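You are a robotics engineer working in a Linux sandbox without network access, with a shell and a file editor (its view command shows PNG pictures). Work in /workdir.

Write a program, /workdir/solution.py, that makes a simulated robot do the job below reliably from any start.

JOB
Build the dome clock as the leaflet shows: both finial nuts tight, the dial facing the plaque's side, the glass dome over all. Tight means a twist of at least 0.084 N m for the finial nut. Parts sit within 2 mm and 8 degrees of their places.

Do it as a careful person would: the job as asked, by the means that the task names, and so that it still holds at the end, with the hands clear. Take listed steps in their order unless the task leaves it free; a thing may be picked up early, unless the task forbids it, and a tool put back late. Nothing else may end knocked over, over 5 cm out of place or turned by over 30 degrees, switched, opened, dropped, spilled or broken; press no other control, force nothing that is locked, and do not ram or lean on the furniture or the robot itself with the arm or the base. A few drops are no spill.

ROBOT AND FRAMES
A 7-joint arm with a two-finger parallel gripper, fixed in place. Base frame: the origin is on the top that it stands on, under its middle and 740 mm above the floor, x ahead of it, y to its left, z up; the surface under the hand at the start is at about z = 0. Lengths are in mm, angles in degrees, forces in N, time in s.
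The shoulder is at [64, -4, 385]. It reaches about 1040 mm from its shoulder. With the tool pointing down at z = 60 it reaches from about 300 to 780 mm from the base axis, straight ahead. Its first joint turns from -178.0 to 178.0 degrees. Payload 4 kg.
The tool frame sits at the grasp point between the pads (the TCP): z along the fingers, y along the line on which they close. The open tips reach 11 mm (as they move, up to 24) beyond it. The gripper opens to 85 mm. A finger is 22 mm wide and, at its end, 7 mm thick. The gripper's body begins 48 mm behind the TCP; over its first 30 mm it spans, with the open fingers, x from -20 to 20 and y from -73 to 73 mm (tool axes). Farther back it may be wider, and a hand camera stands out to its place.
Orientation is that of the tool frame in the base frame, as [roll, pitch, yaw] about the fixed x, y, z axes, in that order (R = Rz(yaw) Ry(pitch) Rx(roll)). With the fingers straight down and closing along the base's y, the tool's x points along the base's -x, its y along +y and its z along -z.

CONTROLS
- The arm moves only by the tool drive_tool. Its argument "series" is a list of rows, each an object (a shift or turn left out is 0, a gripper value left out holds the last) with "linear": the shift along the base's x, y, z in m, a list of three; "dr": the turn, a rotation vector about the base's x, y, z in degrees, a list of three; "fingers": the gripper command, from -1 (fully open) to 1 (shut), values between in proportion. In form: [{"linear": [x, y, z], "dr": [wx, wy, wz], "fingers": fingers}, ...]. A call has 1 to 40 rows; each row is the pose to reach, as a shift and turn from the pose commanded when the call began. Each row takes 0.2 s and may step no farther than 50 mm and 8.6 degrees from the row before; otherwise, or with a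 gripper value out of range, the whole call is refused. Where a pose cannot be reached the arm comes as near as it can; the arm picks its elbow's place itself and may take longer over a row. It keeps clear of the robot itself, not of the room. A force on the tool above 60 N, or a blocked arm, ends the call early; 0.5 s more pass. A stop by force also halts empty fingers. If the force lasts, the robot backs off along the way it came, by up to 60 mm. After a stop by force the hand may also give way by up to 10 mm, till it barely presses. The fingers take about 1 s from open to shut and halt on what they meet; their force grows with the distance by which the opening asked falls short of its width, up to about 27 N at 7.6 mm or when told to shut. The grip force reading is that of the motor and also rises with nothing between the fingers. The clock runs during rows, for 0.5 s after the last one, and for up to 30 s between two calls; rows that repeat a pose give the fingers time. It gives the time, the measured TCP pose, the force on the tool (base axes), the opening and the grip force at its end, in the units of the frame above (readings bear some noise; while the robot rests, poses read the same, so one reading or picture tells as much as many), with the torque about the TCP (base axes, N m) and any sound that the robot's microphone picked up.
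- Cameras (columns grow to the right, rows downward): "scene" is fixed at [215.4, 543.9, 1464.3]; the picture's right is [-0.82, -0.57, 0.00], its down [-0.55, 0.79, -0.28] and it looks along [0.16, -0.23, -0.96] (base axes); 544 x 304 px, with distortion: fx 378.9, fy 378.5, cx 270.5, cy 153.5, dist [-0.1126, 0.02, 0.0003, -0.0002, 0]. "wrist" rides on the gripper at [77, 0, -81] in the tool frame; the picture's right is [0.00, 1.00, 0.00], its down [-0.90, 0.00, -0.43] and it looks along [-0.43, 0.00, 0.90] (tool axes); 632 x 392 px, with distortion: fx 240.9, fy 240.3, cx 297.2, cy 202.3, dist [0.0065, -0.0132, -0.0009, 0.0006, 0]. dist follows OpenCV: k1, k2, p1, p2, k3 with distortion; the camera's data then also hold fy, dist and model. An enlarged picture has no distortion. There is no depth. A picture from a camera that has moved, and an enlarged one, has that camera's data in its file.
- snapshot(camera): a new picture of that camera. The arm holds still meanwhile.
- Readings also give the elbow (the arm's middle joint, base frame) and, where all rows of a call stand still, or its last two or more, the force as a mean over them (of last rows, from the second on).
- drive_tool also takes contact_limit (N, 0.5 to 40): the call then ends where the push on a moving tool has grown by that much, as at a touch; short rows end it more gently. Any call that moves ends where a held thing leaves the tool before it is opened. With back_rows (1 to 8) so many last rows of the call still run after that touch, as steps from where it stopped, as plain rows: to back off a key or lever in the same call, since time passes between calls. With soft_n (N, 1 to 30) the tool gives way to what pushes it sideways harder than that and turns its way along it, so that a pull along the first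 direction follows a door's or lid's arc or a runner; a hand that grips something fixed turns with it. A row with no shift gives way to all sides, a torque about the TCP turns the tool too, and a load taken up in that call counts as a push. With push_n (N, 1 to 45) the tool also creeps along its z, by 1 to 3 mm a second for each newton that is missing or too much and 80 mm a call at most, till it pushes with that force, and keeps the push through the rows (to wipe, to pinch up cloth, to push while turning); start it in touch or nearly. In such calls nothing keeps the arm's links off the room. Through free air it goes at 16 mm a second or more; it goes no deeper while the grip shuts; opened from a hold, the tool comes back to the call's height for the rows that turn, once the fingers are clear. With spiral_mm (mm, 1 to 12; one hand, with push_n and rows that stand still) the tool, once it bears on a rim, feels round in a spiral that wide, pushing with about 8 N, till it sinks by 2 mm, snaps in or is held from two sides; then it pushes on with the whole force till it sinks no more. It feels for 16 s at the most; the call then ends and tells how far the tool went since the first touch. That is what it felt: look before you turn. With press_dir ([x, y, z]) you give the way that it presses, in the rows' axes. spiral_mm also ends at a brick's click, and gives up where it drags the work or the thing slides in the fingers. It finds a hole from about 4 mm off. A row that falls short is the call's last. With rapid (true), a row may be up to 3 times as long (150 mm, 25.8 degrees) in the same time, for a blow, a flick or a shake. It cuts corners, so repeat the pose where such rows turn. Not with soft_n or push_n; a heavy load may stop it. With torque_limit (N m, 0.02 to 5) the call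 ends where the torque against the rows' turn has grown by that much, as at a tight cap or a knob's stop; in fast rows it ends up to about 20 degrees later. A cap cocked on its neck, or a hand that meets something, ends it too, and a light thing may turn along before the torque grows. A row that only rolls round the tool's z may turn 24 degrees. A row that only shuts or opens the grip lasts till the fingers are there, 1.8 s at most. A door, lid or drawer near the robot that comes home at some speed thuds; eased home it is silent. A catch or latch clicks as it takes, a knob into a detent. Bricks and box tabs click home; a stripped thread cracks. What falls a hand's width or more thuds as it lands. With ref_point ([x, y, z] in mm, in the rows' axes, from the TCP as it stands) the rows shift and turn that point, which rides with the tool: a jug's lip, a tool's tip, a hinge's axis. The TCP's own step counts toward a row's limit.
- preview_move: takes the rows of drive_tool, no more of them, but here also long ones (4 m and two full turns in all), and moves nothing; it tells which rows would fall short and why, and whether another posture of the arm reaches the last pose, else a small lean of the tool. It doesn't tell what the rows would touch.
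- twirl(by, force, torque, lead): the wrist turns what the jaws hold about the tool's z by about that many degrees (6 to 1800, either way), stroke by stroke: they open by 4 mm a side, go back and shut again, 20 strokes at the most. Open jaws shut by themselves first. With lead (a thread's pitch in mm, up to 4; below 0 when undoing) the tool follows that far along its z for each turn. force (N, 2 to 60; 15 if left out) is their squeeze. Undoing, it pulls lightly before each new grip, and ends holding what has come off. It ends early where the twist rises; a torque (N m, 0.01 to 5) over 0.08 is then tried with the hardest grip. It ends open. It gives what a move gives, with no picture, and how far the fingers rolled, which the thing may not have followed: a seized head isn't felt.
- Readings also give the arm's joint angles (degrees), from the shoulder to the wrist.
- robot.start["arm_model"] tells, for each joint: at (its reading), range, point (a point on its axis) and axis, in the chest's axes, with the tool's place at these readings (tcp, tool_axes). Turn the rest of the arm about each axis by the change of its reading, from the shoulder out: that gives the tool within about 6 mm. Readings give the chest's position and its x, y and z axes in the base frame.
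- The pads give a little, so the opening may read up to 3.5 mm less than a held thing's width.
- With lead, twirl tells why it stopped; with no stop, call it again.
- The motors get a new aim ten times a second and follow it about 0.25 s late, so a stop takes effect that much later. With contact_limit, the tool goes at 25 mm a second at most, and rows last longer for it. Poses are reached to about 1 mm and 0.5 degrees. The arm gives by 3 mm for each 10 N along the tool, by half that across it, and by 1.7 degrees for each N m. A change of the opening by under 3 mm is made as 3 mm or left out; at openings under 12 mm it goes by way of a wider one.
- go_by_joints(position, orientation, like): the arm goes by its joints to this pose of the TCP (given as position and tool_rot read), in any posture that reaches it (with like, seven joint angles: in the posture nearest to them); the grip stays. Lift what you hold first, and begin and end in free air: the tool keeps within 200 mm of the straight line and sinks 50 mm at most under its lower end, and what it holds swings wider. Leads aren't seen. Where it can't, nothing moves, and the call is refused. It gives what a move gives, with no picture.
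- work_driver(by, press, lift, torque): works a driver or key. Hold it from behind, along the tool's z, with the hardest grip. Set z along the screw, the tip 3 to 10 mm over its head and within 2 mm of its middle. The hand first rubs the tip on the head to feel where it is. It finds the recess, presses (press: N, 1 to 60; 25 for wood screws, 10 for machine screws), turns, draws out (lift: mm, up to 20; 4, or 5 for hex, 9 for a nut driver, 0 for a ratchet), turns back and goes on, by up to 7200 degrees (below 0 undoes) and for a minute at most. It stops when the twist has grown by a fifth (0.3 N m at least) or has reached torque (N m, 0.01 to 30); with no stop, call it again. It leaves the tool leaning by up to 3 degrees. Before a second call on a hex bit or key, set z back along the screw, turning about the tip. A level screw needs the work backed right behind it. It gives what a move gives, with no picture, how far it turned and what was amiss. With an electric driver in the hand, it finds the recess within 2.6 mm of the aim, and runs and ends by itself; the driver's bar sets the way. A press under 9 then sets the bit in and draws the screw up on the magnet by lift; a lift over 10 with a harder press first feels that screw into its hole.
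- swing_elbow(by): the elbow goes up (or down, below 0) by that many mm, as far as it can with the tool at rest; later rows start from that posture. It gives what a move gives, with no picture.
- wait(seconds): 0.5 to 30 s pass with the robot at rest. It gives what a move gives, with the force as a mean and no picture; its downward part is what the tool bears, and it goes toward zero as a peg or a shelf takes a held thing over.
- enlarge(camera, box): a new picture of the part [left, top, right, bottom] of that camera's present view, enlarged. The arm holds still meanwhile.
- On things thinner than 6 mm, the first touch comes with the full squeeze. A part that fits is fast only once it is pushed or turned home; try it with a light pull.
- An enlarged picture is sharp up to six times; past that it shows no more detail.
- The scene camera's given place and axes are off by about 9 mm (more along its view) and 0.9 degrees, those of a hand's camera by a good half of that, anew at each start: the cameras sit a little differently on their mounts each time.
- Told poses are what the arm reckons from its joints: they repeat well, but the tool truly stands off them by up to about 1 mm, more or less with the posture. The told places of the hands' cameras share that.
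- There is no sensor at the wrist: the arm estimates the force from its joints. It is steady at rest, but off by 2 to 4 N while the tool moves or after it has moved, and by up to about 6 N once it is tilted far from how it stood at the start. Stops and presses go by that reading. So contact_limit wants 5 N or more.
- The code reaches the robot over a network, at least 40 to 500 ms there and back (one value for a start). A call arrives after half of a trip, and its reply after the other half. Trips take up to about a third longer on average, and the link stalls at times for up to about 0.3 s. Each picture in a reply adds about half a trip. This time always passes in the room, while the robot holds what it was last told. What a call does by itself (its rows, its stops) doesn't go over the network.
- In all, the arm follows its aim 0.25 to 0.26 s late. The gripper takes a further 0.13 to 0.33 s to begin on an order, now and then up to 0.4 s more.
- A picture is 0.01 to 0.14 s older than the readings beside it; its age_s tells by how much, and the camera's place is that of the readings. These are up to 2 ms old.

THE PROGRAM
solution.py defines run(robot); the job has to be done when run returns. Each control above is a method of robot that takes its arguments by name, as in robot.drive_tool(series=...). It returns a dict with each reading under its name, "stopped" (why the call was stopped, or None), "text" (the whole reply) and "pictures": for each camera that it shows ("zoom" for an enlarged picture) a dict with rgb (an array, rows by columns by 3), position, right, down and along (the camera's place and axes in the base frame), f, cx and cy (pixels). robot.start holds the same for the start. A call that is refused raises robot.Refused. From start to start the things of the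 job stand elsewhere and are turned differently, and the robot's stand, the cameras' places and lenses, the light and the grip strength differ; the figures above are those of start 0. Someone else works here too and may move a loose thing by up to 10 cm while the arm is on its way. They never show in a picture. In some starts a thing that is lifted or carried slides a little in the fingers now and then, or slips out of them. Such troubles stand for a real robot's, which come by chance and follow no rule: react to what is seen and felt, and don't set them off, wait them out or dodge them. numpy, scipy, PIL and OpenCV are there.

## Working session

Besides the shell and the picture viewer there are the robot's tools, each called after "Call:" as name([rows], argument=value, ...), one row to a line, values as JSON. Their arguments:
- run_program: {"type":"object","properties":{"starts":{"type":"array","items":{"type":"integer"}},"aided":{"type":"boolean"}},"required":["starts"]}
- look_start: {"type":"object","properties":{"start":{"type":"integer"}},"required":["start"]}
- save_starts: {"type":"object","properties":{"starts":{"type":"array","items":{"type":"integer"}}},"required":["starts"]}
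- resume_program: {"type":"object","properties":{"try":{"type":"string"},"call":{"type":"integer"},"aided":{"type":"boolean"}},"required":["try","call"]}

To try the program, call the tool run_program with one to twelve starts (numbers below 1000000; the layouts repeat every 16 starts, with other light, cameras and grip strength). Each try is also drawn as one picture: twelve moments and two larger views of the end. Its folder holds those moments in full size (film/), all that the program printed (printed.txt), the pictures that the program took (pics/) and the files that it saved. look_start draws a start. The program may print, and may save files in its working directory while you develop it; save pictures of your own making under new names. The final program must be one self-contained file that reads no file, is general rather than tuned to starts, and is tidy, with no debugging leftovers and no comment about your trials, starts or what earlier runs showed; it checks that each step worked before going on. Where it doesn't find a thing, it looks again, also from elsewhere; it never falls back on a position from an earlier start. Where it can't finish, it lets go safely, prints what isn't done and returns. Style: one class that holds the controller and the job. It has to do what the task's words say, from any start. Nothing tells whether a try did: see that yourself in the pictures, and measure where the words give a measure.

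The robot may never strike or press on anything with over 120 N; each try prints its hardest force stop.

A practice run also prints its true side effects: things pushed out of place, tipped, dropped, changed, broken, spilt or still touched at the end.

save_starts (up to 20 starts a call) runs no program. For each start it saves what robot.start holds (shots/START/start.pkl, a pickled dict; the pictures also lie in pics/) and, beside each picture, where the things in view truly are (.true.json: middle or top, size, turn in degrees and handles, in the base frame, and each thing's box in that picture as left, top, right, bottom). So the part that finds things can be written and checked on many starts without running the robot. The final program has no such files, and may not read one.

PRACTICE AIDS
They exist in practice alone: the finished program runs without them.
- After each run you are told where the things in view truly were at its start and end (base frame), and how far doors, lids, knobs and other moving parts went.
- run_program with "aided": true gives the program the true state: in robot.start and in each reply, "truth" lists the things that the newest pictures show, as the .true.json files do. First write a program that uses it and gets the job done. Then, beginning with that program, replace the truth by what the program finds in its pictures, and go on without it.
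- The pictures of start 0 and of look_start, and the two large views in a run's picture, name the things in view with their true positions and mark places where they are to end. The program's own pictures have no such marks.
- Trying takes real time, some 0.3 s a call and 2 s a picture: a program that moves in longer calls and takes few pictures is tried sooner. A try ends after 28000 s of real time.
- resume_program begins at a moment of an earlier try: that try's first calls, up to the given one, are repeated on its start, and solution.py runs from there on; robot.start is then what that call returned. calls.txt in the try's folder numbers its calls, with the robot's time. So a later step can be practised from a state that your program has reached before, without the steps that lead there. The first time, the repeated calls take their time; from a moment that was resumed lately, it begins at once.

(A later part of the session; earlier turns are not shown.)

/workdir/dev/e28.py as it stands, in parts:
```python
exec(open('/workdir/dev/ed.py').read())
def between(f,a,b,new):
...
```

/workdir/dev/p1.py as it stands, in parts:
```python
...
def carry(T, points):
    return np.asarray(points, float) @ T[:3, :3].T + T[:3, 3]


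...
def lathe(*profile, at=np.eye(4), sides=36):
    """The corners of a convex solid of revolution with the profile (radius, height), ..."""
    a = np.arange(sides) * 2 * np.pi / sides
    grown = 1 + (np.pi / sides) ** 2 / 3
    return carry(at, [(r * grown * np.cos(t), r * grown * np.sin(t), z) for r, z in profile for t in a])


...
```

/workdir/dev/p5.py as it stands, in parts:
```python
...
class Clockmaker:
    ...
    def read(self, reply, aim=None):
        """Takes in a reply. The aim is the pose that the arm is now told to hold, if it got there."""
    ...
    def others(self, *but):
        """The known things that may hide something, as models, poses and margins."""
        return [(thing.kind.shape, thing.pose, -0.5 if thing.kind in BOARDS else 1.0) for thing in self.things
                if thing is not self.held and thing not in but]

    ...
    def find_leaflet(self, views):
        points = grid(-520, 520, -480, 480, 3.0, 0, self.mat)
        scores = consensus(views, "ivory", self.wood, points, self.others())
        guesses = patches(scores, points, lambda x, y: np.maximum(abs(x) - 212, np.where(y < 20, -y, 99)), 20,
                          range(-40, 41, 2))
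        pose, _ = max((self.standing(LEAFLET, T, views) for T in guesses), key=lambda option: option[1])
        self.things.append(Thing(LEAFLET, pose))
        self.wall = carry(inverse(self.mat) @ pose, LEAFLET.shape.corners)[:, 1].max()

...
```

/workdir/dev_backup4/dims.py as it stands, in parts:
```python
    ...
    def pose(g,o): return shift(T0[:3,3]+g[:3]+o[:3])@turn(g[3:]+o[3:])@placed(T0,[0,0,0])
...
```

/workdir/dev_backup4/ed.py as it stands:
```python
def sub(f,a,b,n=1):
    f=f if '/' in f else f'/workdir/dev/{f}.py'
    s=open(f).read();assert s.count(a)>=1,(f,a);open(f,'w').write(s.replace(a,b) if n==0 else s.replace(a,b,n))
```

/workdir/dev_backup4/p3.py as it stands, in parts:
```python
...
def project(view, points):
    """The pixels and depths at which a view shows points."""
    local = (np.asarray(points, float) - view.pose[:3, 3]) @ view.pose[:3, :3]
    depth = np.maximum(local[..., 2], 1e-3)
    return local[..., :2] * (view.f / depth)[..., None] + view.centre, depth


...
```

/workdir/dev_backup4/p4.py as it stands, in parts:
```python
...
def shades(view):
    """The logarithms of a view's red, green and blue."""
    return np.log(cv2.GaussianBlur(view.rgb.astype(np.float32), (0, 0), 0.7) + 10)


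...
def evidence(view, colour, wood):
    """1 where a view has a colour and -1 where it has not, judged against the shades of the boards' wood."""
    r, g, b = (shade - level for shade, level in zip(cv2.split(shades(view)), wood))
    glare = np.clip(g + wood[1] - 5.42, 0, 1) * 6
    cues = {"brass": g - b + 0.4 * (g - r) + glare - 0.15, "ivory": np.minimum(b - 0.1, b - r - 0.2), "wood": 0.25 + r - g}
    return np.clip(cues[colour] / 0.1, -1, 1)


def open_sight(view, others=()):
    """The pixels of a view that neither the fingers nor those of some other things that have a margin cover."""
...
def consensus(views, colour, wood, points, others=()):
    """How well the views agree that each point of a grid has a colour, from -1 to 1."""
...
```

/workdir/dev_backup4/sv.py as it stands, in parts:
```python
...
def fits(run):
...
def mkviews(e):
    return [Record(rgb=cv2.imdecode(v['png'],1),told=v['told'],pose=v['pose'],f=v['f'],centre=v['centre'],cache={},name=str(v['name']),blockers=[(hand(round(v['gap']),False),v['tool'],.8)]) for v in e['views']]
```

```bash
cd /workdir; cat dev/p6.py
```

```text
    def search(self):
        """Looks for the missing parts around the places where something was lost, and then all over the table."""
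        while self.lost:
            place = self.lost.pop() * [1, 1, 0]
            if self.missing():
                self.withdraw()
                self.open_to(85)
                self.floor = 200.0 if DOME in self.missing() else LOOSE_TOP
                views = self.look(place, 150, 4, 22, 400, but=self.things)
                self.scan(views, grid(-170, 170, -170, 170, 2.5, 0, shift(place)))
        if self.missing():
            self.withdraw()
            self.open_to(85)
            self.scan(self.survey(), self.whole_table())

    def lose(self, thing):
        """Forgets where a thing is, but not where to begin the search for it."""
        self.things.remove(thing)
        self.lost.append(carry(thing.pose, thing.kind.shape.middle))

    def loose(self, kind):
        """The loose part of a kind that is nearest to the hand, after a search if need be."""
        if not any(thing.kind is kind and thing.seat is None for thing in self.things):
            self.search()
        for thing in sorted(self.things, key=lambda thing: np.linalg.norm(thing.pose[:3, 3] - self.tool[:3, 3])):
            if thing.kind is kind and thing.seat is None:
                return thing
        raise Trouble(f"no {kind.name} was found")

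    def note(self, thing, pose):
        """Notes a new pose of a thing; what is seated on it goes along."""
        change, thing.pose = pose @ inverse(thing.pose), pose
        for other in self.things:
            if other.seat is not None and other.kind.host is thing.kind:
                self.note(other, change @ other.pose)

    def refit(self, thing, views, reach, slack, enough=SEEN):
        """Corrects the pose of a thing by some views, and tells whether they show it."""
        slack = (*slack[:5], slack[5] if thing.kind.period else 0.01)
        others = self.others(thing) + ([(self.held.kind.shape, self.tool @ self.grip.hold, 1.0)] if self.held else [])

        def settle(T):
            return fit(thing.kind.shape, T, views, others, np.geomspace(reach, 0.2, 5), slack)

        pose, share, length = settle(thing.pose)
        if share < 0.4 and reach >= 2:
            rivals = [settle(shift(1.3 * reach * heading(degrees)) @ thing.pose) for degrees in range(0, 360, 45)]
            rival = max(rivals, key=lambda result: result[1] * result[2])
            if rival[1] > max(0.3, share + 0.08):
                pose, share, length = rival
        seen = share > enough and length > 10
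        if seen:
            self.note(thing, pose)
        return seen

    # ------------------------------------------------------------------------------- planning

    def access(self, kind, grip, pose, cloud, rise):
        """How hard it is to have the hand on a thing at a pose and to rise from there, with the opening to use."""
        tool = pose @ inverse(grip.hold)
        joints, awkward = posture(tool, self.joints)
        best = Record(cost=np.inf)
        if joints is None or posture(shift(Z * rise) @ tool, joints)[0] is None or not passes(*limbs(joints)[:2], cloud):
            return best
        own = carry(pose, kind.shape.cloud)
        if kind is NUT and pose[2, 3] > 80:
            awkward += abs(joints[6] - STROKE / 2)
        for penalty, play, margin in ((30, 6, 1), (12, 9, 2), (0, 9, 4)):
            gap = max(grip.width + play, 13)
            if not (all(self.clear(tool, opening, cloud, margin, 1.0) for opening in (gap, grip.width))
                    and not touches(hand(round(gap)), tool, own, 1.0, 1.0)):
                break
            best = Record(cost=penalty + 0.3 * awkward + self.misgivings(tool), tool=tool, pose=pose, gap=gap, grip=grip)
        return best

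    def goal(self, kind, seat):
        """The pose in which a part is to sit, given its seat on the base."""
        host = self.the(kind.host)
        return host.pose @ inverse(host.seat) @ seat

    def placing(self, kind, grip, seat, cloud):
        """The best way to put a part, held with some grip, on its seat, and from how high it has to drop there."""
        best = Record(cost=np.inf)
        if kind is NUT and not coaxial(grip) or angle(grip.hold[:3, 2], -Z) > 62:
            return best
        for drop in kind.drops:
            for pose in kind.variants(shift(Z * drop) @ self.goal(kind, seat)) if 3 * drop < best.cost else ():
                way = self.access(kind, grip, pose, cloud, kind.entry + 25)
                way.cost, way.drop = way.cost + 3 * drop, drop
                best = min(best, way, key=lambda way: way.cost)
        return best

    def choose_grip(self, thing, estimate, outlook):
        """The best way to pick a thing up. What follows is judged by a quick estimate and by a thorough outlook."""
        kind, cloud = thing.kind, self.obstacles(but=[thing])
        poses = np.array(kind.variants(thing.pose))
        options = []
        for grip in grips(kind):
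            bound = grip.cost + estimate(grip)
            tools = poses @ inverse(grip.hold)
            bottoms = (tools[:, 2, :3] @ hand(round(grip.width)).corners.T).min(axis=1) + tools[:, 2, 3]
            above = (bottoms > self.support(thing.pose[:3, 3], -8) + 1) & (tools[:, 2, 2] < -0.3) & (bound < np.inf)
            options += [(bound + 30 * abs(tools[i, 2, 1]) + self.dice.random(), grip, poses[i]) for i in np.nonzero(above)[0]]
        best, outlooks = Record(cost=np.inf), {}
        for bound, grip, pose in sorted(options, key=lambda option: option[0]):
            if bound > best.cost - 15 or len(outlooks) > 40:
                break
            if outlooks.get(id(grip), 0) < np.inf:
                way = self.access(kind, grip, pose, cloud, 50)
                if bound + way.cost < best.cost:
                    if id(grip) not in outlooks:
                        outlooks[id(grip)] = outlook(grip, cloud)
                    way.cost += bound + outlooks[id(grip)]
                    best = min(best, way, key=lambda way: way.cost)
        return best

    def hindrance(self, points, but=()):
        """How much the hand would be hindered in handling a part from all sides at each of some places on the table."""
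        out, cloud = np.linalg.norm((points - SHOULDER)[:, :2], axis=1), self.obstacles(but)[::4]
        space = np.min([(cdist(points[:, :2], part[:, :2]) - 0.7 * np.minimum(part[:, 2], 150)).min(axis=1)
                        for part in np.array_split(cloud, 40)], axis=0)
        awkward = 0.25 * np.abs(out - 450) + 0.8 * np.maximum(bearing((points - SHOULDER).T) - 55, 0)
        return np.where(self.over_table(points, -70) & (out > 330) & (out < 640), awkward + np.maximum(90 - space, 0), np.inf)

    def free_spots(self):
        """Places on the table with room all around, the best first."""
        points = grid(-100, 700, -600, 700, 20).reshape(-1, 3)
        return points[np.argsort(self.hindrance(points) + 10 * self.dice.random(len(points)))]

    # ------------------------------------------------------------------------------- handling

    def stereo(self, place, size):
        """Close views of a place from where the hand is and, if there is room, from a little to the side before."""
        here, cloud, views = self.aim, self.obstacles(), []
        for side in SIDES:
            aside = shift(Z * 15) @ here @ shift(0, 45 * side, 0)
            if all(self.clear(shift(Z * 15) @ here @ shift(0, step * side, 0), self.gap, cloud, 5, 5, self.grip)
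                   for step in (9, 18, 27, 36, 45)) and posture(aside, self.joints)[0] is not None:
                self.rise(15)
                self.check(self.glide(aside))
                views.append(self.close_up(place, size))
                self.check(self.glide(shift(Z * 15) @ here))
                self.check(self.glide(here))
                break
        return views + [self.close_up(place, size)]

    def grasp(self, thing, way):
        """Closes the fingers on a thing, after a last look at where it is."""
        if way.cost == np.inf:
            raise Trouble(f"the hand cannot get at the {thing.kind.name}")
        kind, grip, thing.pose = thing.kind, way.grip, way.pose
        self.withdraw()
        self.open_to(way.gap)
        self.travel(shift(Z * 25) @ way.tool)
        views = self.stereo(carry(thing.pose, kind.shape.middle), kind.shape.radius + 6)
        level = thing.pose[2, 2] > 0.9998
        seen = self.refit(thing, views, 2.5, (3, 3, 0.7, 0.1, 0.1, 5) if level or kind is BALL else (3, 3, 1, 4, 4, 4))
        if not seen:
            self.lose(thing)
            raise Trouble(f"the {kind.name} is no longer where it was")
        tool = thing.pose @ inverse(grip.hold)
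        tool[2, 3] = max(tool[2, 3], way.tool[2, 3] - 0.5)
        self.check(self.lower(shift(Z * 15) @ tool, 5))
        self.check(self.lower(tool, 3))
        ground = self.support(thing.pose[:3, 3])
        if carry(thing.pose, grip.point)[2] < ground + 3.5:  # a thin plate needs the fingertips on its support
            self.check(self.glide(shift(Z * (ground - 1.2 - lowest(hand(round(grip.width)), tool))) @ tool, 1))
        self.open_to(0)
        if not max(grip.width - 4.5, EMPTY) < self.gap < grip.width + 2.5:
            self.open_to(way.gap)
            self.lose(thing)
            raise Trouble(f"the fingers missed the {kind.name}")
        self.held, self.grip = thing, Record(hold=inverse(self.tool) @ thing.pose, width=grip.width)

    def pick(self, thing, way):
        self.grasp(thing, way)
        self.rise(22, 4)
        self.sight_held()

    def sight_held(self):
        """Measures how the held thing lies in the hand, where it may have slid. Returns the view."""
        kind, expected = self.held.kind, self.tool @ self.grip.hold
        view = self.close_up(carry(expected, kind.shape.middle) - 4 * Z, kind.shape.radius + 10)
        pitch = 0.01 if kind is BALL else 1.0

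        def settle(T, play):
            return fit(kind.shape, T, [view], self.others(), np.geomspace(0.6 + play / 3, 0.2, 5),
                       (play, 0.6, play, 0.5 * pitch, 4 * play * pitch, 0.5 * pitch), expected, axes=self.tool[:3, :3])

        pose, share, length = settle(expected, 0.7)
        if share < 0.4 or np.linalg.norm(pose[:3, 3] - expected[:3, 3]) > 1.5:
            pivot = self.tool @ shift(Z * (fingertip(self.grip.width) - 4))
            starts = [pivot @ shift(x, 0, z) @ turn(Y, tilt) @ inverse(pivot) @ expected
                      for x, z, tilt in product((0, 4, -4), (0, 4, -4, 8), (0,) if kind is BALL else (0, 12, -12))]
            pose, share, length = max((settle(T, 5) for T in starts), key=lambda result: result[1] * result[2])
        if share < SEEN or length < 10:
            raise Trouble(f"the {kind.name} is not seen in the fingers")
        self.grip.hold = inverse(self.tool) @ pose
        return view

    def let_go(self, gap):
        """Opens the fingers and rises clear of what they held."""
        self.held = self.grip = None
        self.open_to(gap)
        self.rise(25, 5)

    def resting_place(self):
        """The best way to put the held thing on a free spot, as upright as the hand can.

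        A crest that is held flat goes on a post instead, where the hand can take it at a slant.
        """
        kind, cloud = self.held.kind, self.obstacles()
        flat = kind is CREST and self.grip.width > 30
        spots = [carry(self.the(LEFT_BOARD).pose, PEDESTAL)] if flat else self.free_spots()[:40:3]
        costs, heights = releases(kind, self.grip)
        best = Record(cost=np.inf)
        for i in np.argsort(costs)[:1 if flat else 30]:
            for rank, spot in enumerate(spots):
                for towards in range(0, 360, 20) if costs[i] + 4 * rank < best.cost - 15 else ():
                    pose = pointing(towards, LEANS[i], Z * (heights[i] + self.support(spot))) @ self.grip.hold
                    pose = shift(spot - carry(pose, kind.shape.middle) * [1, 1, 0]) @ pose
                    way = self.access(kind, self.grip, pose, cloud, 50)
                    way.cost, way.spot = way.cost + costs[i] + 4 * rank, spot
                    if flat and way.cost < best.cost:
                        way.cost += self.choose_grip(Thing(kind, pose), lambda grip: 3 * abs(grip.pitch), lambda *_: 0).cost
                    best = min(best, way, key=lambda way: way.cost)
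        if best.cost == np.inf:
            raise Trouble(f"there is no place to set the {kind.name} down")
        return best

    def set_down(self):
        """Sets the held thing down and sees how it came to rest."""
        thing, kind, way = self.held, self.held.kind, self.resting_place()
        self.travel(shift(Z * 15) @ way.tool)
        if self.lower(way.tool, 2) and self.tool[2, 3] > way.tool[2, 3] + 6:
            raise Trouble(f"something is in the way of the {kind.name}")
        self.let_go(way.gap + 4)
        self.withdraw()
        self.open_to(85)
        if kind is not DOME:
            self.things.remove(thing)
            self.floor = LOOSE_TOP
            thing = self.identify(way.spot, [kind], 8 + 1.3 * kind.shape.radius)
            self.floor = 0.0
        if thing:
            thing.staged = True
        else:
            self.lost.append(way.spot)
            self.search()

    def examine_ball(self, ball):
        """Looks all around a ball for its hole. One that shows no hole stands on it."""
        self.open_to(85)
        middle = carry(ball.pose, 7.5 * Z)
        views = self.look(middle, 12, 2, 35, 135, but=[ball]) + self.look(middle, 12, 6, 75, 135, but=[ball])
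        if not self.refit(ball, views, 1.5, (2, 2, 0.7, 0.01, 0.01, 0.01)):
            self.lose(ball)
            raise Trouble("the ball is no longer where it was")
        middle = carry(ball.pose, 7.5 * Z)
        hole, plainness = find_hole(ball.pose, views, self.others(ball))
        ball.pose = shift(middle) @ swing(-Z, hole if plainness > 12 else -Z) @ shift(-7.5 * Z)

    def staging(self, thing):
        """The best way to pick a thing up in order to set it down elsewhere."""
        return self.choose_grip(thing, lambda grip: releases(thing.kind, grip)[0].min(), lambda *_: 50)

    def make_room(self, thing):
        """Sets aside a loose part that keeps the hand from a thing."""
        options = []
        for other in list(self.things):
            distance = np.linalg.norm(other.pose[:2, 3] - thing.pose[:2, 3])
            if other is not thing and other.kind.holds and other.seat is None and distance < 260:
                self.things.remove(other)
                helps = self.staging(thing).cost < np.inf
                self.things.append(other)
                if helps or distance < 45 + other.kind.shape.radius and not other.staged:
                    options.append((distance - 300 * helps, other))
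        for _, other in sorted(options, key=lambda option: option[0]):
            way = self.staging(other)
            if way.cost < np.inf:
                self.pick(other, way)
                return self.set_down()
        raise Trouble(f"the hand cannot get at the {thing.kind.name}")

    def fetch(self, kind, seat):
        """Takes a part of a kind with a grip that serves to put it on its seat, by way of a free spot if need be."""
        for _ in range(6):
            thing = self.loose(kind)
            if kind is BALL and (thing.staged or self.hindrance(thing.pose[None, :3, 3], [thing])[0] < 35):
                thing.staged = True
                self.examine_ball(thing)
            upright = angle(thing.pose[:3, 2], Z) < 3 and (kind is not BALL or thing.staged)
            direct = staging = Record(cost=np.inf)
            if upright or kind in (CARRIER, CREST):
                direct = self.choose_grip(thing, lambda grip: 0.4 * abs(grip.pitch),
                                          lambda grip, cloud: self.placing(kind, grip, seat, cloud).cost)
            if direct.cost > 70 and not (thing.staged and direct.cost < np.inf):
                staging = self.staging(thing)
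            if min(direct.cost, staging.cost) == np.inf:
                self.make_room(thing)
                continue
            self.pick(thing, direct if direct.cost < staging.cost else staging)
            if direct.cost < staging.cost:
                return thing
            self.set_down()
        raise Trouble(f"the {kind.name} could not be turned upright")
```

```bash
cd /workdir; cat dev/p7.py dev/patch.py; cat dev/t42.py; cat dev/sv.py; cat dev/ed.py
```

```text
    # ------------------------------------------------------------------------------- building

    def sight_base(self):
        """Measures where the base stands, and tells whether it was seen there."""
        base = self.the(BASE)
        return self.refit(base, [self.close_up(carry(base.pose, 40 * Z), 75)], 2.5, (2, 2, 0.7, 0.15, 0.15, 2))

    def insist(self, seen):
        """Gives up a try, and looks for the clock anew, unless it was seen where it was expected."""
        if not seen:
            self.find_clock()
            raise Trouble("the clock is not where it was")

    def over_seat(self, seat, height):
        """The tool's pose that puts the held part at a height over its seat."""
        kind = self.held.kind
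        return shift(Z * height) @ kind.nearest(self.goal(kind, seat), self.tool @ self.grip.hold) @ inverse(self.grip.hold)

    def engage(self, seat, above, below):
        """Lines the held part up by sight just above some height over its seat, and lowers it gently to another."""
        host = self.the(self.held.kind.host)
        slack = (0.5, 0.5, 0.4, 0.1, 0.1, 10 if host.kind is CARRIER else 0.5)
        for nudge in (0, 0, 0.8, -0.8):
            for height in (above + 4, above + 1.8):
                view = self.sight_held()
                seen = self.sight_base()
                self.insist(self.refit(host, [view], 1.0, slack, SEEN if seen else SURE) or seen)
                self.check(self.glide(self.over_seat(seat, height), 2))
            goal = shift(nudge * unit(self.tool[:3, 0] * [1, 1, 0])) @ self.over_seat(seat, below)
            if not self.glide(goal, 0.7, contact_limit=6) and self.tool[2, 3] < goal[2, 3] + 1.3:
                return
            self.check(self.glide(self.over_seat(seat, above + 7), 3))
        raise Trouble(f"the {self.held.kind.name} does not go on")

    def insert(self, seat):
        """Puts the held part on its seat. A nut stays in the fingers, on the end of its rod."""
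        kind = self.held.kind
        way = self.placing(kind, self.grip, seat, self.obstacles())
        if way.cost == np.inf:
            raise Trouble(f"the {kind.name} cannot be put in place as it is held")
        above = shift(Z * (kind.entry + 9 - way.drop)) @ way.tool
        sunk = -lowest(BASE.shape, OVER) - lowest(kind.shape, above @ self.grip.hold)
        if sunk > 0 and self.reach(shift(Z * (sunk + 15)) @ above):
            self.insist(self.sight_base())
        self.travel(above)
        engaged = max(kind.entry - 4, way.drop)
        self.engage(seat, kind.entry, engaged)
        if kind is DOME:
            self.check(self.lower(self.over_seat(seat, DOME_ENTRY + 9), 4))
            self.engage(seat, DOME_ENTRY, DOME_ENTRY - 4)
        if kind is not NUT:
            drop = min(way.drop, 2) if kind is CREST else way.drop
            if engaged > drop + 0.9:
                self.lower(self.over_seat(seat, drop), 3 if kind.entry > 20 else 1)
            self.let_go(way.gap)

    def sits(self, thing, seat, play=0.0):
        """Whether a part is known to be on a seat, or within some play straight above it."""
        goal = thing.kind.nearest(self.goal(thing.kind, seat), thing.pose)
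        off = carry(thing.pose, thing.kind.shape.middle) - carry(goal, thing.kind.shape.middle)
        return np.linalg.norm(off - Z * np.clip(off[2], 0, play)) < 1.8 and np.linalg.norm(twist(goal, thing.pose)) < 6

    def inspect(self, thing, seat, views, enough):
        """Looks for a part at its seat, in some views and then from several sides. Tells whether it was seen."""
        kind = thing.kind
        goal = kind.nearest(self.goal(kind, seat), thing.pose)
        thing.pose = goal
        if views and self.refit(thing, views, 1.5, (0.5, 0.5, 3, 2, 2, 5), SURE) and self.sits(thing, seat):
            return True
        middle, size = carry(goal, kind.shape.middle), kind.shape.radius + 10
        thing.pose = shift(Z * min(kind.entry, 14)) @ goal
        views = views + self.look(middle, size, 3, 55, 140 + size, but=[thing], seen=views)
        for least, height in product((SURE + 0.1, enough), (0, 4, 8)):
            thing.pose = shift(Z * height) @ goal
            if self.refit(thing, views, 3, (3, 3, 8, 10, 10, 10), least):
                return True
        return False

    def confirm(self, thing, seat):
        """Makes sure that a part is on its seat, and notes where it is."""
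        kind = thing.kind
        self.sight_base()
        goal = kind.nearest(self.goal(kind, seat), thing.pose)
        if not self.inspect(thing, seat, [self.close_up(carry(goal, kind.shape.middle), kind.shape.radius + 10)], SEEN):
            self.lose(thing)
        elif self.sits(thing, seat):
            thing.seat = inverse(self.goal(kind, np.eye(4))) @ kind.nearest(self.goal(kind, seat), thing.pose)
            return
        raise Trouble(f"the {kind.name} is not on its seat")

    def stranded(self, kind, seat):
        """The part that a mishap has left on a seat, or on the end of the rod above it, if there is one."""
        goal = self.goal(kind, seat)
        near = [np.linalg.norm((place - goal[:3, 3])[:2]) < 40 for place in self.lost]
        if kind in self.missing() and (any(near) or not self.lost):
            self.things.append(Thing(kind, goal))
            try:
                self.withdraw()
                self.open_to(85)
                seen = self.inspect(self.things[-1], seat, [], SURE)
            finally:
                thing = self.things.pop()
            self.things += [thing] * seen
        return next((thing for thing in self.things if thing.kind is kind and thing.seat is None
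                     and self.sits(thing, seat, kind.entry if kind is NUT else 0)), None)

    def tighten(self, nut, seat):
        """Screws a nut down, stroke by stroke, until it has twice withstood the tightening torque."""
        if not self.held:
            self.grasp(nut, self.choose_grip(nut, lambda grip: 0 if coaxial(grip) else np.inf, lambda *_: 0))
        goal, hold = self.goal(NUT, seat), pointing(bearing(self.tool[:3, 0])) @ shift(-self.grip.hold[:3, 3] * [0, 1, 1])
        self.held = self.grip = None
        withstood = 0
        for torque in TORQUES:
            reply = self.robot.twirl(by=STROKE, force=20, torque=torque, lead=PITCH)
            stopped = self.read(reply) or ""
            if self.gap <= EMPTY or "nothing" in stopped:
                self.lose(nut)
                raise Trouble("the finial nut is not on its rod")
            withstood += "torque asked" in stopped
            nut.pose = shift(Z * max(nut.pose[2, 3] - goal[2, 3] - PITCH * reply["fingers rolled"] / 360, 0)) @ goal
            self.check(self.glide(shift(nut.pose[:3, 3]) @ hold))
            if withstood == 2:
                return self.let_go(self.gap)
        raise Trouble("the finial nut does not get tight")

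    def square_carrier(self):
        """Turns the carrier back to its place, since it turns freely as the balls go on."""
        base, carrier = self.the(BASE), self.the(CARRIER)
        for _ in range(4):
            views = self.look(carry(base.pose, 35 * Z), 70, 2, 20, 230, but=self.clock())
            self.insist(self.refit(base, views, 2.5, (2, 2, 0.7, 0.15, 0.15, 2))
                        and self.refit(carrier, views, 2.5, (0.5, 0.5, 0.5, 0.5, 0.5, 15)))
            if abs(wrap(bearing((inverse(base.pose) @ carrier.pose)[:3, 0]), 90)) < 1.5:
                return
            way = self.choose_grip(carrier, lambda grip: abs(grip.pitch), lambda *_: 0)
            self.grasp(carrier, way)
            axis, before = shift(carrier.pose[:3, 3]), carrier.pose
            error = wrap(bearing((inverse(base.pose) @ carrier.pose)[:3, 0]), 90)
            self.glide(axis @ turn(Z, -error) @ inverse(axis) @ self.aim)
            after, carrier.pose = carrier.pose, before
            self.note(carrier, after)
            self.let_go(way.gap)

    def assemble(self, kind, seat):
        """Takes a step of the leaflet and checks it. After a mishap the part may be on its seat, or its rod, already."""
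        thing = self.stranded(kind, seat)
        if self.lost:
            self.search()
        if not thing:
            if kind in (PLINTH, PLATFORM) and not any(thing.kind is kind for thing in self.clock()):
                self.square_carrier()
            thing = self.fetch(kind, seat)
            self.insert(seat)
        if kind is NUT:
            self.tighten(thing, seat)
        self.confirm(thing, seat)

    def recover(self):
        """Gets the hand clear and empty after a mishap."""
        self.floor = 0.0
        self.withdraw()
        if self.held:
            self.set_down()

    def retire(self):
        """Leaves the hand empty and well clear of everything."""
        self.recover()
        self.glide(shift(Z * 60) @ self.aim)

    def attempt(self, step, *arguments):
        """Tries a step several times, and tells whether it has worked."""
        for failures in range(12):
            try:
                if failures:
                    self.recover()
                step(*arguments)
                return True
            except (Trouble, self.robot.Refused) as trouble:
                print(f"A mishap: {trouble}.")
        return False

    def build(self):
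        """Takes the steps of the leaflet in turn, and tells which of them are left undone."""
        steps = list(STEPS)
        if self.attempt(self.take_stock):
            while steps and self.attempt(self.assemble, *steps[0]):
                steps.pop(0)
        self.attempt(self.retire)
        print("Not fitted: " + ", ".join(kind.name for kind, _ in steps) + "." if steps else "The clock is built.")

import pickle,time,sys,traceback
np.set_printoptions(suppress=True,precision=2,linewidth=170)
ALL=[BASE,CUP,CARRIER,BALL,PLINTH,COLUMN,PLATFORM,NUT,MOVEMENT,CREST,DOME,LEFT_BOARD,RIGHT_BOARD,LEAFLET,STAND];KN={k.name:k for k in ALL}
class Spy:
    def __init__(s,robot): s.r=robot;s.n=0;s.start=robot.start;s.Refused=robot.Refused;s.truth={};s.f=open('log.txt','w',buffering=1);s.last=None;s.known={}
    def log(s,*a): print(f'[{s.n}]',*a,file=s.f)
    def __getattr__(s,name):
        def call(**k):
            s.n+=1
            try: r=getattr(s.r,name)(**k)
            except s.Refused as e: s.log(name,'REFUSED',e);raise
            if 'truth' in r:
                s.truth=r['truth']
                for t in s.truth:
                    old=s.known.setdefault(t['name'],[]);p=np.array(t['centre'],float)
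                    if not any(np.linalg.norm(p-o)<10 for o in old) and not(s.c.held and np.linalg.norm(p-s.c.held.pose[:3,3])<330 and s.c.held.kind.name.split()[-1] in t['name']):
                        if s.n>60: s.log('  NEWPOS',t['name'],p,'tilt',t['tilt'],'nearest old',min([int(np.linalg.norm(p-o)) for o in old],default=-1),'tool',s.c.tool[:3,3].round())
                        old.append(p)
            if 'position' in r:
                s.last=r;extra={a:b for a,b in k.items() if a not in('series','position','orientation','like')}
                s.log(' .',name[:5],len(k.get('series',[])),extra or '',r['position'],r['tool_rot'],'F',r['contact_force'],'g',r['finger_gap'],'q',[round(x) for x in r['joint angles']],'t',r['clock'],*(['STOP',r['stopped']] if r['stopped'] else []),*[f'{a}={r[a]}' for a in r if 'sound' in a or 'heard' in a])
                if name not in('drive_tool','go_by_joints') or r['stopped']: s.log('   TEXT',r['text'][:700].replace('\n',' | '))
            return r
        return call
def state(c):
    return dict(things=[(t.kind.name,t.pose.copy(),t.seat,t.staged) for t in c.things],held=c.things.index(c.held) if c.held in c.things else None,grip=c.grip and dict(vars(c.grip)),
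        tool=c.tool,gap=c.gap,**{a:getattr(c,a,None) for a in('correction','mat','wood','table','mount','wall','aim','floor','lost','joints')})
def instrument(c,spy):
    G=globals();out=open('fits.pkl','wb')
    class LOG:
        def append(e): pickle.dump(e,out);out.flush()
    pic=c.picture
    def picture(*a,**k):
        v=pic(*a,**k);v.name=spy.n;v.tool=c.tool;v.gap=c.gap
        if c.held: spy.log('  off aim',(c.tool-c.aim)[:3,3],twist(c.aim,c.tool))
        return v
    c.picture=picture
    PNG=set()
    def pv(v):
        png=None if v.name in PNG else cv2.imencode('.png',v.rgb)[1];PNG.add(v.name)
        return dict(png=png,name=v.name,pose=v.pose,told=v.told,f=v.f,centre=v.centre,tool=v.tool,gap=v.gap)
    f0=G['fit'];f1=G['recognise'];f2=G['find_hole']
    def fit(shape,T,views,*a,**k):
        r=f0(shape,T,views,*a,**k);who=sys._getframe(1).f_code.co_name
        if who=='settle' and sys._getframe(2).f_code.co_name=='refit':
            fr=sys._getframe(2);who='refit' if T is fr.f_locals['thing'].pose else 'rival'
            if who=='rival' and r[1]>.3: spy.log('    rival',r[0][:3,3]-fr.f_locals['thing'].pose[:3,3],f'share {r[1]:.2f} len {r[2]:.0f}')
        if who in('refit','settle'):
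            kind=[x for x in ALL if x.shape is shape][0];d=r[0][:3,3]-T[:3,3];w=twist(T,r[0])
            if who=='settle': d=d@c.tool[:3,:3];w=w@c.tool[:3,:3]
            if who=='settle' and sys._getframe(2).f_code.co_name!='sight_held': return r
            spy.log('  fit',who,kind.name,[v.name for v in views],'d',d,'w',w,f'share {r[1]:.2f} len {r[2]:.0f}')
            s=state(c);LOG.append(dict(n=spy.n,who=who,kind=kind.name,prior=T,pose=r[0],share=r[1],views=[pv(v) for v in views],state=s,truth=spy.truth))
        return r
    def recognise(kinds,spots,views,others,wood):
        r=f1(kinds,spots,views,others,wood)
        spy.log('  recognise',[v.name for v in views],r and f'{r.kind.name} {carry(r.pose,r.kind.shape.middle)} tilt {angle(r.pose[:3,2],Z):.0f} share {r.share:.2f}')
        s=state(c);LOG.append(dict(n=spy.n,who='recognise',kinds=[k.name for k in kinds],spots=spots,kind=r and r.kind.name,pose=r and r.pose,views=[pv(v) for v in views],state=s,truth=spy.truth))
        return r
    def find_hole(ball,views,others):
        r=f2(ball,views,others);tr=[t['tilt'] for t in spy.truth if 'ball' in t['name'] and np.linalg.norm(t['centre']-ball[:3,3])<14]
        spy.log('  hole',f'tilt {angle(r[0],-Z):.0f} az {bearing(r[0]):.0f} score {r[1]:.1f} truth',tr)
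        s=state(c);LOG.append(dict(n=spy.n,who='hole',kind=BALL.name,pose=ball,views=[pv(v) for v in views],state=s,truth=spy.truth))
        return r
    G.update(fit=fit,recognise=recognise,find_hole=find_hole)
    def wrapm(name,show):
        m=getattr(c,name)
        def w(*a,**k):
            if name in('assemble','insert','tighten','set_down','search','examine_ball'): pickle.dump(dict(state(c),lenses=c.lenses),open(f'state_{spy.n}.pkl','wb'))
            spy.log('==',name,show(*a),f'cpu {time.process_time():.0f}')
            try: return m(*a,**k)
            except Trouble as e: spy.log('!! TROUBLE in',name,e);raise
        setattr(c,name,w)
    def way(w): T=w.tool;return f"c{w.cost:.0f} pitch{w.grip.pitch} hold{w.grip.hold[:3,3]} gap{w.gap} lean{np.degrees(np.arcsin(T[2,0])):.0f}/{np.degrees(np.arcsin(T[2,1])):.0f}"
    wrapm('assemble',lambda k,s:k.name);wrapm('pick',lambda t,w:f'{t.kind.name} {t.pose[:3,3]} tilt {angle(t.pose[:3,2],Z):.0f} '+way(w));wrapm('insert',lambda s:c.held.kind.name)
    for n in('set_down','tighten','recover','survey','take_stock','square_carrier','search','examine_ball','find_clock','make_room'): wrapm(n,lambda *a:'')
    m1=c.detour;m2=c.follow;m3=c.sight_fingers;m4=c.stranded
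    def detour(*a): r=m1(*a);spy.log('  DETOUR',r and len(r),len(a[0]),len(a[1]));return r
    def follow(*a):
        r=m2(*a)
        if not r: spy.log('  SETBACK')
        return r
    def sight_fingers(v): a=c.correction;m3(v);spy.log('  FINGERS',(c.mount@c.correction-c.mount@a)[:3,3])
    def stranded(k,s):
        r=m4(k,s)
        if r: spy.log('  STRANDED',k.name)
        return r
    c.detour,c.follow,c.sight_fingers,c.stranded=detour,follow,sight_fingers,stranded
    m0=c.confirm
    def confirm(t,seat):
        try: m0(t,seat)
        finally: g=t.kind.nearest(c.goal(t.kind,seat),t.pose);spy.log('  SEATED',t.kind.name,t.seat is not None,carry(t.pose,t.kind.shape.middle)-carry(g,t.kind.shape.middle),twist(g,t.pose))
    c.confirm=confirm
    return LOG
def run(robot):
    spy=Spy(robot)
    if RESUME:
        s=pickle.load(open(RESUME,'rb'));spy.start=dict(robot.start,pictures=s['lenses']);spy.n=int(RESUME.split('_')[-1][:-4])
    c=spy.c=Clockmaker(spy)
    if RESUME:
        for a in('correction','mat','wood','table','mount','wall','aim'): setattr(c,a,s[a])
        c.wood=tuple(c.wood);c.things=[];c.lost=s.get('lost') or []
        for n,T,seat,st in s['things']: t=Thing(KN[n],T);t.seat=seat;t.staged=st;c.things.append(t)
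        if s['held'] is not None: c.held=c.things[s['held']];c.grip=Record(**s['grip'])
    LOG=instrument(c,spy)
    try: main(c)
    except SystemExit: pass
    except Exception: traceback.print_exc(file=sys.stdout)
    for t in spy.truth: spy.log('END',t['name'],t['centre'],t['yaw'],t['tilt'])
    import resource;print('MB',resource.getrusage(0).ru_maxrss//1024,'calls',spy.n,'cpu',round(time.process_time()))
def main(c):
    if not RESUME: return c.build()
    steps=STEPS[len(c.clock())-1:]
    if c.held or c.lost: c.attempt(c.recover)
    while steps and c.attempt(c.assemble,*steps[0]): steps.pop(0)
    c.attempt(c.retire);print('left',len(steps))
exec(open('/workdir/dev/sv.py').read())
L=fits('026_start110');ims=[]
for e in L:
    if 1545<e['n']<1645 and e['who']=='recognise':
        print(e['n'],e['spots'],e['kinds'],e['kind'],e['state']['wood'])
        if len(ims)<8:
          for v in mkviews(e)[:2]:
            ims.append(draw(v,[(COLUMN.shape,e['pose'])] if e['kind'] else [],1));ev=evidence(v,'ivory',tuple(e['state']['wood']));ims.append(cv2.cvtColor(((ev+1)*127).astype('u1'),cv2.COLOR_GRAY2BGR))
sheet([cv2.resize(i,None,fx=.7,fy=.7) for i in ims],4)
exec(open('/workdir/dev/dv.py').read())
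for f in ('p4','p4b'): exec(open(f'/workdir/dev/{f}.py').read())
exec(open('/workdir/dev/p5.py').read()+open('/workdir/dev/p6.py').read())
import pickle,time
def unpk(v,E=np.eye(4),name=''):
    return Record(rgb=cv2.imdecode(v['png'],1),told=v['told'],pose=v['told']@E if v['tool'] is not None else v['told'],f=v['f'],centre=v['centre'],cache={},weight=1.,name=name,
      blockers=[(hand(85,False),v['tool'],.8)] if v['tool'] is not None else [])
def SV(s,cal=True):
    f=sorted(glob.glob(f'/workdir/runs/01[234]_start{s}/survey.pkl'))[-1]
    d=pickle.load(open(f,'rb'));E=np.eye(4);d=Record(**d)
    if cal: E,d.table=pickle.load(open(f'/workdir/dev/cal{s}.pkl','rb'))
    d.E=E;d.wide=[unpk(v,E,f'w{i}') for i,v in enumerate(d.wide)];d.views=[unpk(v,E,f'{s}:{i}') for i,v in enumerate(d.views)]
    return d
DEBUG=0
NAMES={'base':'dome clock base','platform':'clock platform','movement':'dome clock movement','crest':'dial crest'}
def offline(s):
    class R: pass
    r=R();r.start=pickle.load(open(f'/workdir/shots/{s%16}/start.pkl','rb'))
    c=Clockmaker(r);d=SV(s);c.mat,c.wood=find_mat(d.wide);c.correction=d.E;c.table=d.table
    return c,d
def compare(c,truth,quiet=True):
    out=[]
    for t in c.things:
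        tr=[x for x in truth if x['name']==NAMES.get(t.kind.name,t.kind.name)]
        if not tr: continue
        w=carry(t.pose,t.kind.shape.corners);m=carry(t.pose,t.kind.shape.middle)
        x=min(tr,key=lambda x:np.linalg.norm(m-x['centre']));e=m-x['centre'];tilt=angle(t.pose[:3,2],Z)
        dy=wrap(bearing(t.pose[:3,0])-x['yaw'],t.kind.period) if t.kind.period and tilt<40 else 0
        bad=np.linalg.norm(e)>2.6 or (t.kind is not BALL and abs(tilt-x['tilt'])>6) or abs(dy)>4
        if bad or not quiet: out.append(f"{t.kind.name} {m[:2].round()} e{e.round(1)} tilt {tilt:.0f}/{x['tilt']} dy {dy:.0f}")
    return out
ALL=[BASE,CUP,CARRIER,BALL,PLINTH,COLUMN,PLATFORM,NUT,MOVEMENT,CREST,DOME,LEFT_BOARD,RIGHT_BOARD,LEAFLET,STAND];KN={k.name:k for k in ALL}
def stock(s):
    f=sorted(glob.glob(f'/workdir/runs/*_start{s}/stock.pkl'))[-1];d=Record(**pickle.load(open(f,'rb')))
    for e in d.log+getattr(d,'balls',[]): e['views']=[unpk(v,d.E) for v in e['views']]
    return d
exec(open('/workdir/dev/p5.py').read()+open('/workdir/dev/p6.py').read()+open('/workdir/dev/p7.py').read())
def restore(path,joints=None):
    """A Clockmaker from a state pickle (or a state dict in fits.pkl)."""
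    s=pickle.load(open(path,'rb')) if isinstance(path,str) else path
    c=Clockmaker(Record(start=pickle.load(open('/workdir/shots/0/start.pkl','rb'))))
    for a in('correction','mat','wood','table','mount','wall','aim','tool','gap'): setattr(c,a,s[a])
    c.things=[];c.wood=tuple(c.wood)
    for n,T,seat,st in s['things']: t=Thing(KN[n],T);t.seat=seat;t.staged=st;c.things.append(t)
    if s['held'] is not None: c.held=c.things[s['held']];c.grip=Record(**s['grip'])
    q=s.get('joints')
    if q is None: q=posture(c.aim,c.joints)[0]
    if q is not None: c.joints=q
    return c
def fits(run):
    f=open(glob.glob(f'/workdir/runs/{run}*/fits.pkl')[0],'rb');L=[];P={}
    while True:
        try: e=pickle.load(f)
        except Exception: break
        if isinstance(e,list): return e
        for v in e['views']: v['png']=P.setdefault(v['name'],v['png'])
        L.append(e)
    return L
def mkviews(e):
    return [Record(rgb=cv2.imdecode(v['png'],1),told=v['told'],pose=v['pose'],f=v['f'],centre=v['centre'],cache={},name=str(v['name']),blockers=[(hand(round(v['gap']),False),v['tool'],.8)]) for v in e['views']]
def sub(f,a,b,n=1):
    f=f if '/' in f else f'/workdir/dev/{f}.py'
    s=open(f).read();assert s.count(a)>=1,(f,a);open(f,'w').write(s.replace(a,b) if n==0 else s.replace(a,b,n))
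```

```bash
cd /workdir; cat dev/dv.py | head -40; ls runs | tail -30; cat > dev/t43.py <<'E'
exec(open('/workdir/dev/sv.py').read())
import os
rows=[]
for d in sorted(glob.glob('/workdir/runs/02[56]_start*')):
    run=os.path.basename(d)
    if not os.path.exists(d+'/fits.pkl'): continue
    L=fits(run);k=0
    for e in L:
        if e['kind']=='fluted column' and e['who']=='refit' and e['share']>.35 and k<2:
            k+=1
            for v in mkviews(e)[-1:]:
                T=e['pose'];m=np.zeros(v.rgb.shape[:2],'u1')
                px=project(v,carry(T,lathe((5,5),(5,50))))[0]
                cv2.fillConvexPoly(m,cv2.convexHull(px.round().astype('i4')),1);m&=open_sight(v)
                s=shades(v)-np.array(e['state']['wood']);a=s[m>0];o=s[(cv2.dilate(m,np.ones((41,41)))==0)&(open_sight(v)>0)]
                f=lambda a:np.percentile(np.c_[a[:,2],a[:,2]-a[:,0],a[:,1]-a[:,0]],[10,50,90],axis=0).T.round(2).ravel()
                if len(a): print(run,e['n'],'col',f(a),'bg',f(o))
E
python3 dev/t43.py
```

```text
import sys,glob,json,os
for f in ('p1','p2','p3'):
    if os.path.exists(f'/workdir/dev/{f}.py'): exec(open(f'/workdir/dev/{f}.py').read())
from scipy.optimize import least_squares
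np.set_printoptions(suppress=True,precision=2,linewidth=170)
MOUNT=np.eye(4);MOUNT[:3,3]=[77.25,0,-81.2];MOUNT[:3,:3]=np.column_stack([Y,unit([-.9028,0,-.43]),unit([-.43,0,.9028])])
def load(f,E=np.eye(4)):
    d=json.load(open(f[:-4]+'.json'));T=np.eye(4);T[:3,:3]=Rotation.from_matrix(np.column_stack([d['right'],d['down'],d['along']])).as_matrix();T[:3,3]=d['position']
    return Record(rgb=cv2.imread(f)[:,:,::-1].copy(),told=T,pose=T@E,f=d['f'],centre=np.array([d['cx'],d['cy']]),cache={},blockers=[],weight=1.,d=d,name=os.path.basename(f)[:-4])
def E6(x): return shift(x[:3])@turn(x[3:6])
def draw(view,items,scale=1,gamma=1.3,crop=None,count=500,blockers=()):
    im=(255*(view.rgb[:,:,::-1]/255.)**(1/gamma)).astype('u1');im=cv2.resize(im,None,fx=scale,fy=scale,interpolation=cv2.INTER_CUBIC);allp=[]
    for shape,T in items:
        p,_,_=outline(shape,T,view,blockers,count)
        px=(project(view,carry(T,p))[0]+.5)*scale-.5;allp+=list(px)
        for u in px: cv2.circle(im,(int(u[0]*16),int(u[1]*16)),10,(255,0,200),-1,cv2.LINE_AA,4)
    if crop and allp:
        c=(np.min(allp,0)+np.max(allp,0))/2;im=cv2.getRectSubPix(im,crop,tuple(map(float,c)))
    cv2.putText(im,getattr(view,'name',''),(3,12),0,.4,(255,255,0),1)
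    return im
def sheet(ims,n,out='/workdir/pics/t.png'):
    h=max(i.shape[0] for i in ims);w=max(i.shape[1] for i in ims)
    ims=[cv2.copyMakeBorder(i,0,h-i.shape[0],0,w-i.shape[1],0) for i in ims]
    while len(ims)%n: ims.append(ims[0]*0)
    cv2.imwrite(out,np.vstack([np.hstack(ims[i:i+n]) for i in range(0,len(ims),n)]))
def ba(files,verbose=False):
    V=[load(f) for f in files];sift=cv2.SIFT_create(1200,contrastThreshold=0.01,enable_precise_upscale=True);K=[]
    for v in V:
        k,d=sift.detectAndCompute(cv2.cvtColor(v.rgb,cv2.COLOR_RGB2GRAY),None);K.append((np.array([p.pt for p in k]),d))
    M=[]
    def setp(x):
        for i,v in enumerate(V):
            v.pose=v.told@E6(x)
            if len(x)>6: e=x[6+6*i:12+6*i];v.pose=shift(e[:3])@placed(turn(e[3:])@v.pose,v.pose[:3,3])
    def epi(i,j,a,b):
        ra,rb=rays(V[i],a),rays(V[j],b);t=V[j].pose[:3,3]-V[i].pose[:3,3]
        n=np.cross(t,ra);n/=np.linalg.norm(n,axis=1,keepdims=True);return np.sum(n*rb,1)/np.linalg.norm(rb,axis=1)*V[j].f
    def gnd(i,a,z=0):
        r=rays(V[i],a);o=V[i].pose[:3,3];return o+r*((z-o[2])/r[:,2:])
    for i in range(len(V)):
021_start0
022_start49
022_start50
022_start53
022_start57
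023_start49
024_start65
024_start66
024_start69
024_start73
025_start81
025_start82
025_start83
025_start84
025_start85
025_start86
025_start89
025_start90
025_start91
025_start92
025_start93
025_start94
026_start100
026_start101
026_start105
026_start107
026_start108
026_start110
026_start97
026_start98
026_start100 1055 col [-0.32 -0.13 -0.04  0.15  0.2   0.31  0.05  0.08  0.14] bg [-0.56 -0.21  0.03 -0.04  0.03  0.62 -0.04 -0.01  0.39]
026_start100 1074 col [-0.37 -0.04  0.03  0.22  0.23  0.3   0.1   0.11  0.13] bg [-1.01 -0.35 -0.09 -0.53  0.36  0.67 -0.12  0.1   0.43]
026_start101 984 col [-0.37 -0.21 -0.12  0.11  0.18  0.34  0.04  0.07  0.15] bg [-0.58 -0.12  0.12 -0.02  0.03  0.1  -0.03 -0.    0.03]
026_start101 1005 col [-0.45 -0.1   0.22  0.2   0.25  0.39  0.1   0.12  0.17] bg [-0.84 -0.16  0.06 -0.44  0.39  0.7  -0.04  0.16  0.45]
026_start105 956 col [-0.15  0.02  0.15  0.22  0.26  0.36  0.1   0.12  0.16] bg [-0.35 -0.06  0.12  0.    0.03  0.64 -0.02  0.    0.39]
026_start105 976 col [-0.41 -0.09 -0.01  0.21  0.27  0.36  0.1   0.13  0.16] bg [-1.1  -0.26  0.   -0.58  0.03  0.68 -0.1   0.01  0.43]
026_start107 1140 col [-0.42 -0.26 -0.16  0.06  0.18  0.32  0.01  0.07  0.14] bg [-0.48 -0.19  0.1  -0.    0.05  0.65 -0.03  0.01  0.41]
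026_start107 1160 col [-0.59 -0.24  0.06  0.17  0.23  0.37  0.07  0.1   0.15] bg [-1.01 -0.43  0.69 -0.46  0.6   0.68 -0.07  0.32  0.42]
026_start110 1491 col [-0.14  0.02  0.12  0.19  0.25  0.37  0.07  0.11  0.16] bg [-0.44 -0.12  0.12 -0.    0.05  0.66 -0.02  0.01  0.42]
026_start110 1510 col [-0.45 -0.07  0.09  0.22  0.28  0.37  0.11  0.13  0.16] bg [-0.86 -0.26 -0.03 -0.47  0.62  0.69 -0.05  0.37  0.44]
026_start97 1167 col [-0.13  0.04  0.11  0.22  0.26  0.34  0.1   0.12  0.15] bg [-0.41 -0.09  0.1  -0.03  0.02  0.18 -0.03 -0.01  0.08]
026_start97 1186 col [-0.25  0.02  0.12  0.18  0.22  0.34  0.07  0.1   0.14] bg [-0.94  0.01  0.16 -0.62  0.09  0.18 -0.12  0.    0.06]
026_start98 934 col [-0.08  0.19  0.39  0.17  0.26  0.35  0.07  0.12  0.15] bg [-0.46 -0.21 -0.03 -0.07 -0.03  0.05 -0.05 -0.02  0.01]
026_start98 953 col [-0.23  0.05  0.2   0.26  0.31  0.35  0.12  0.15  0.16] bg [-1.1  -0.5  -0.16 -0.59  0.3   0.68 -0.13  0.07  0.45]
```

```bash
cd /workdir; cat > dev/e29.py <<'E'
exec(open('/workdir/dev/ed.py').read())
sub('p4','''    cues = {"brass": g - b + 0.4 * (g - r) + glare - 0.15, "ivory": np.minimum(b - 0.1, b - r - 0.2), "wood": 0.25 + r - g}
''','''    cues = {"brass": g - b + 0.4 * (g - r) + glare - 0.15, "paper": np.minimum(b - 0.1, b - r - 0.2), "wood": 0.25 + r - g,
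            "ivory": np.minimum(1.6 * (0.17 - np.abs(b - r - 0.29)), b + 0.6)}
''')
sub('p5','consensus(views, "ivory", self.wood, points, self.others())','consensus(views, "paper", self.wood, points, self.others())')
E
python3 dev/e29.py; python3 dev/t42.py
```

```text
1547 [array([420., 260.,   0.])] ['fluted column'] None (np.float32(5.203993), np.float32(4.948472), np.float32(4.5024223))
1625 [array([  19.48, -162.5 ,    0.  ])] ['fluted column'] None (np.float32(5.203993), np.float32(4.948472), np.float32(4.5024223))
1639 [array([ 51.4, 157.6,   0. ])] ['fluted column'] fluted column (np.float32(5.203993), np.float32(4.948472), np.float32(4.5024223))
```

View /workdir/pics/t.png

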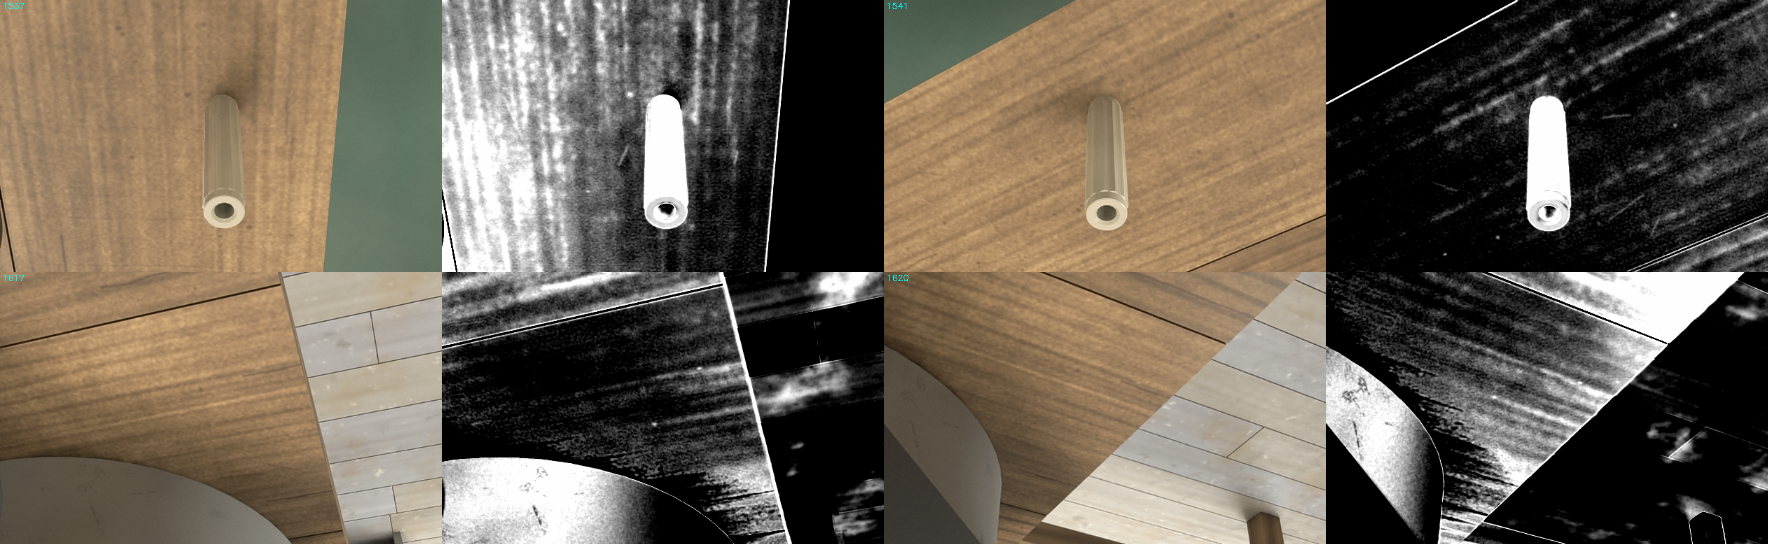

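```bash
cd /workdir; cat > dev/e30.py <<'E'
exec(open('/workdir/dev/ed.py').read())
sub('p4','''    cues = {"brass": g - b + 0.4 * (g - r) + glare - 0.15, "paper": np.minimum(b - 0.1, b - r - 0.2), "wood": 0.25 + r - g,
            "ivory": np.minimum(1.6 * (0.17 - np.abs(b - r - 0.29)), b + 0.6)}
''','''    cues = {"brass": g - b + 0.4 * (g - r) + glare - 0.15, "paper": np.minimum(b - 0.1, b - r - 0.2), "wood": 0.25 + r - g}
    if colour == "ivory":  # paler than wood and warmer than the mat, but so is the sheen on the table
        window = min(int(22 * view.f / view.pose[2, 3]), 127) * 2 + 1
        around = cv2.medianBlur(np.clip(100 * (b - r + 1), 0, 255).astype(np.uint8), window) / np.float32(100) - 1
        cues[colour] = 2 * np.min([0.19 - np.abs(b - r - 0.29), np.abs(b - r - around) - 0.08, b + 0.6], axis=0)
''')
E
python3 dev/e30.py; python3 dev/t42.py
```

```text
1547 [array([420., 260.,   0.])] ['fluted column'] None (np.float32(5.203993), np.float32(4.948472), np.float32(4.5024223))
1625 [array([  19.48, -162.5 ,    0.  ])] ['fluted column'] None (np.float32(5.203993), np.float32(4.948472), np.float32(4.5024223))
1639 [array([ 51.4, 157.6,   0. ])] ['fluted column'] fluted column (np.float32(5.203993), np.float32(4.948472), np.float32(4.5024223))
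```

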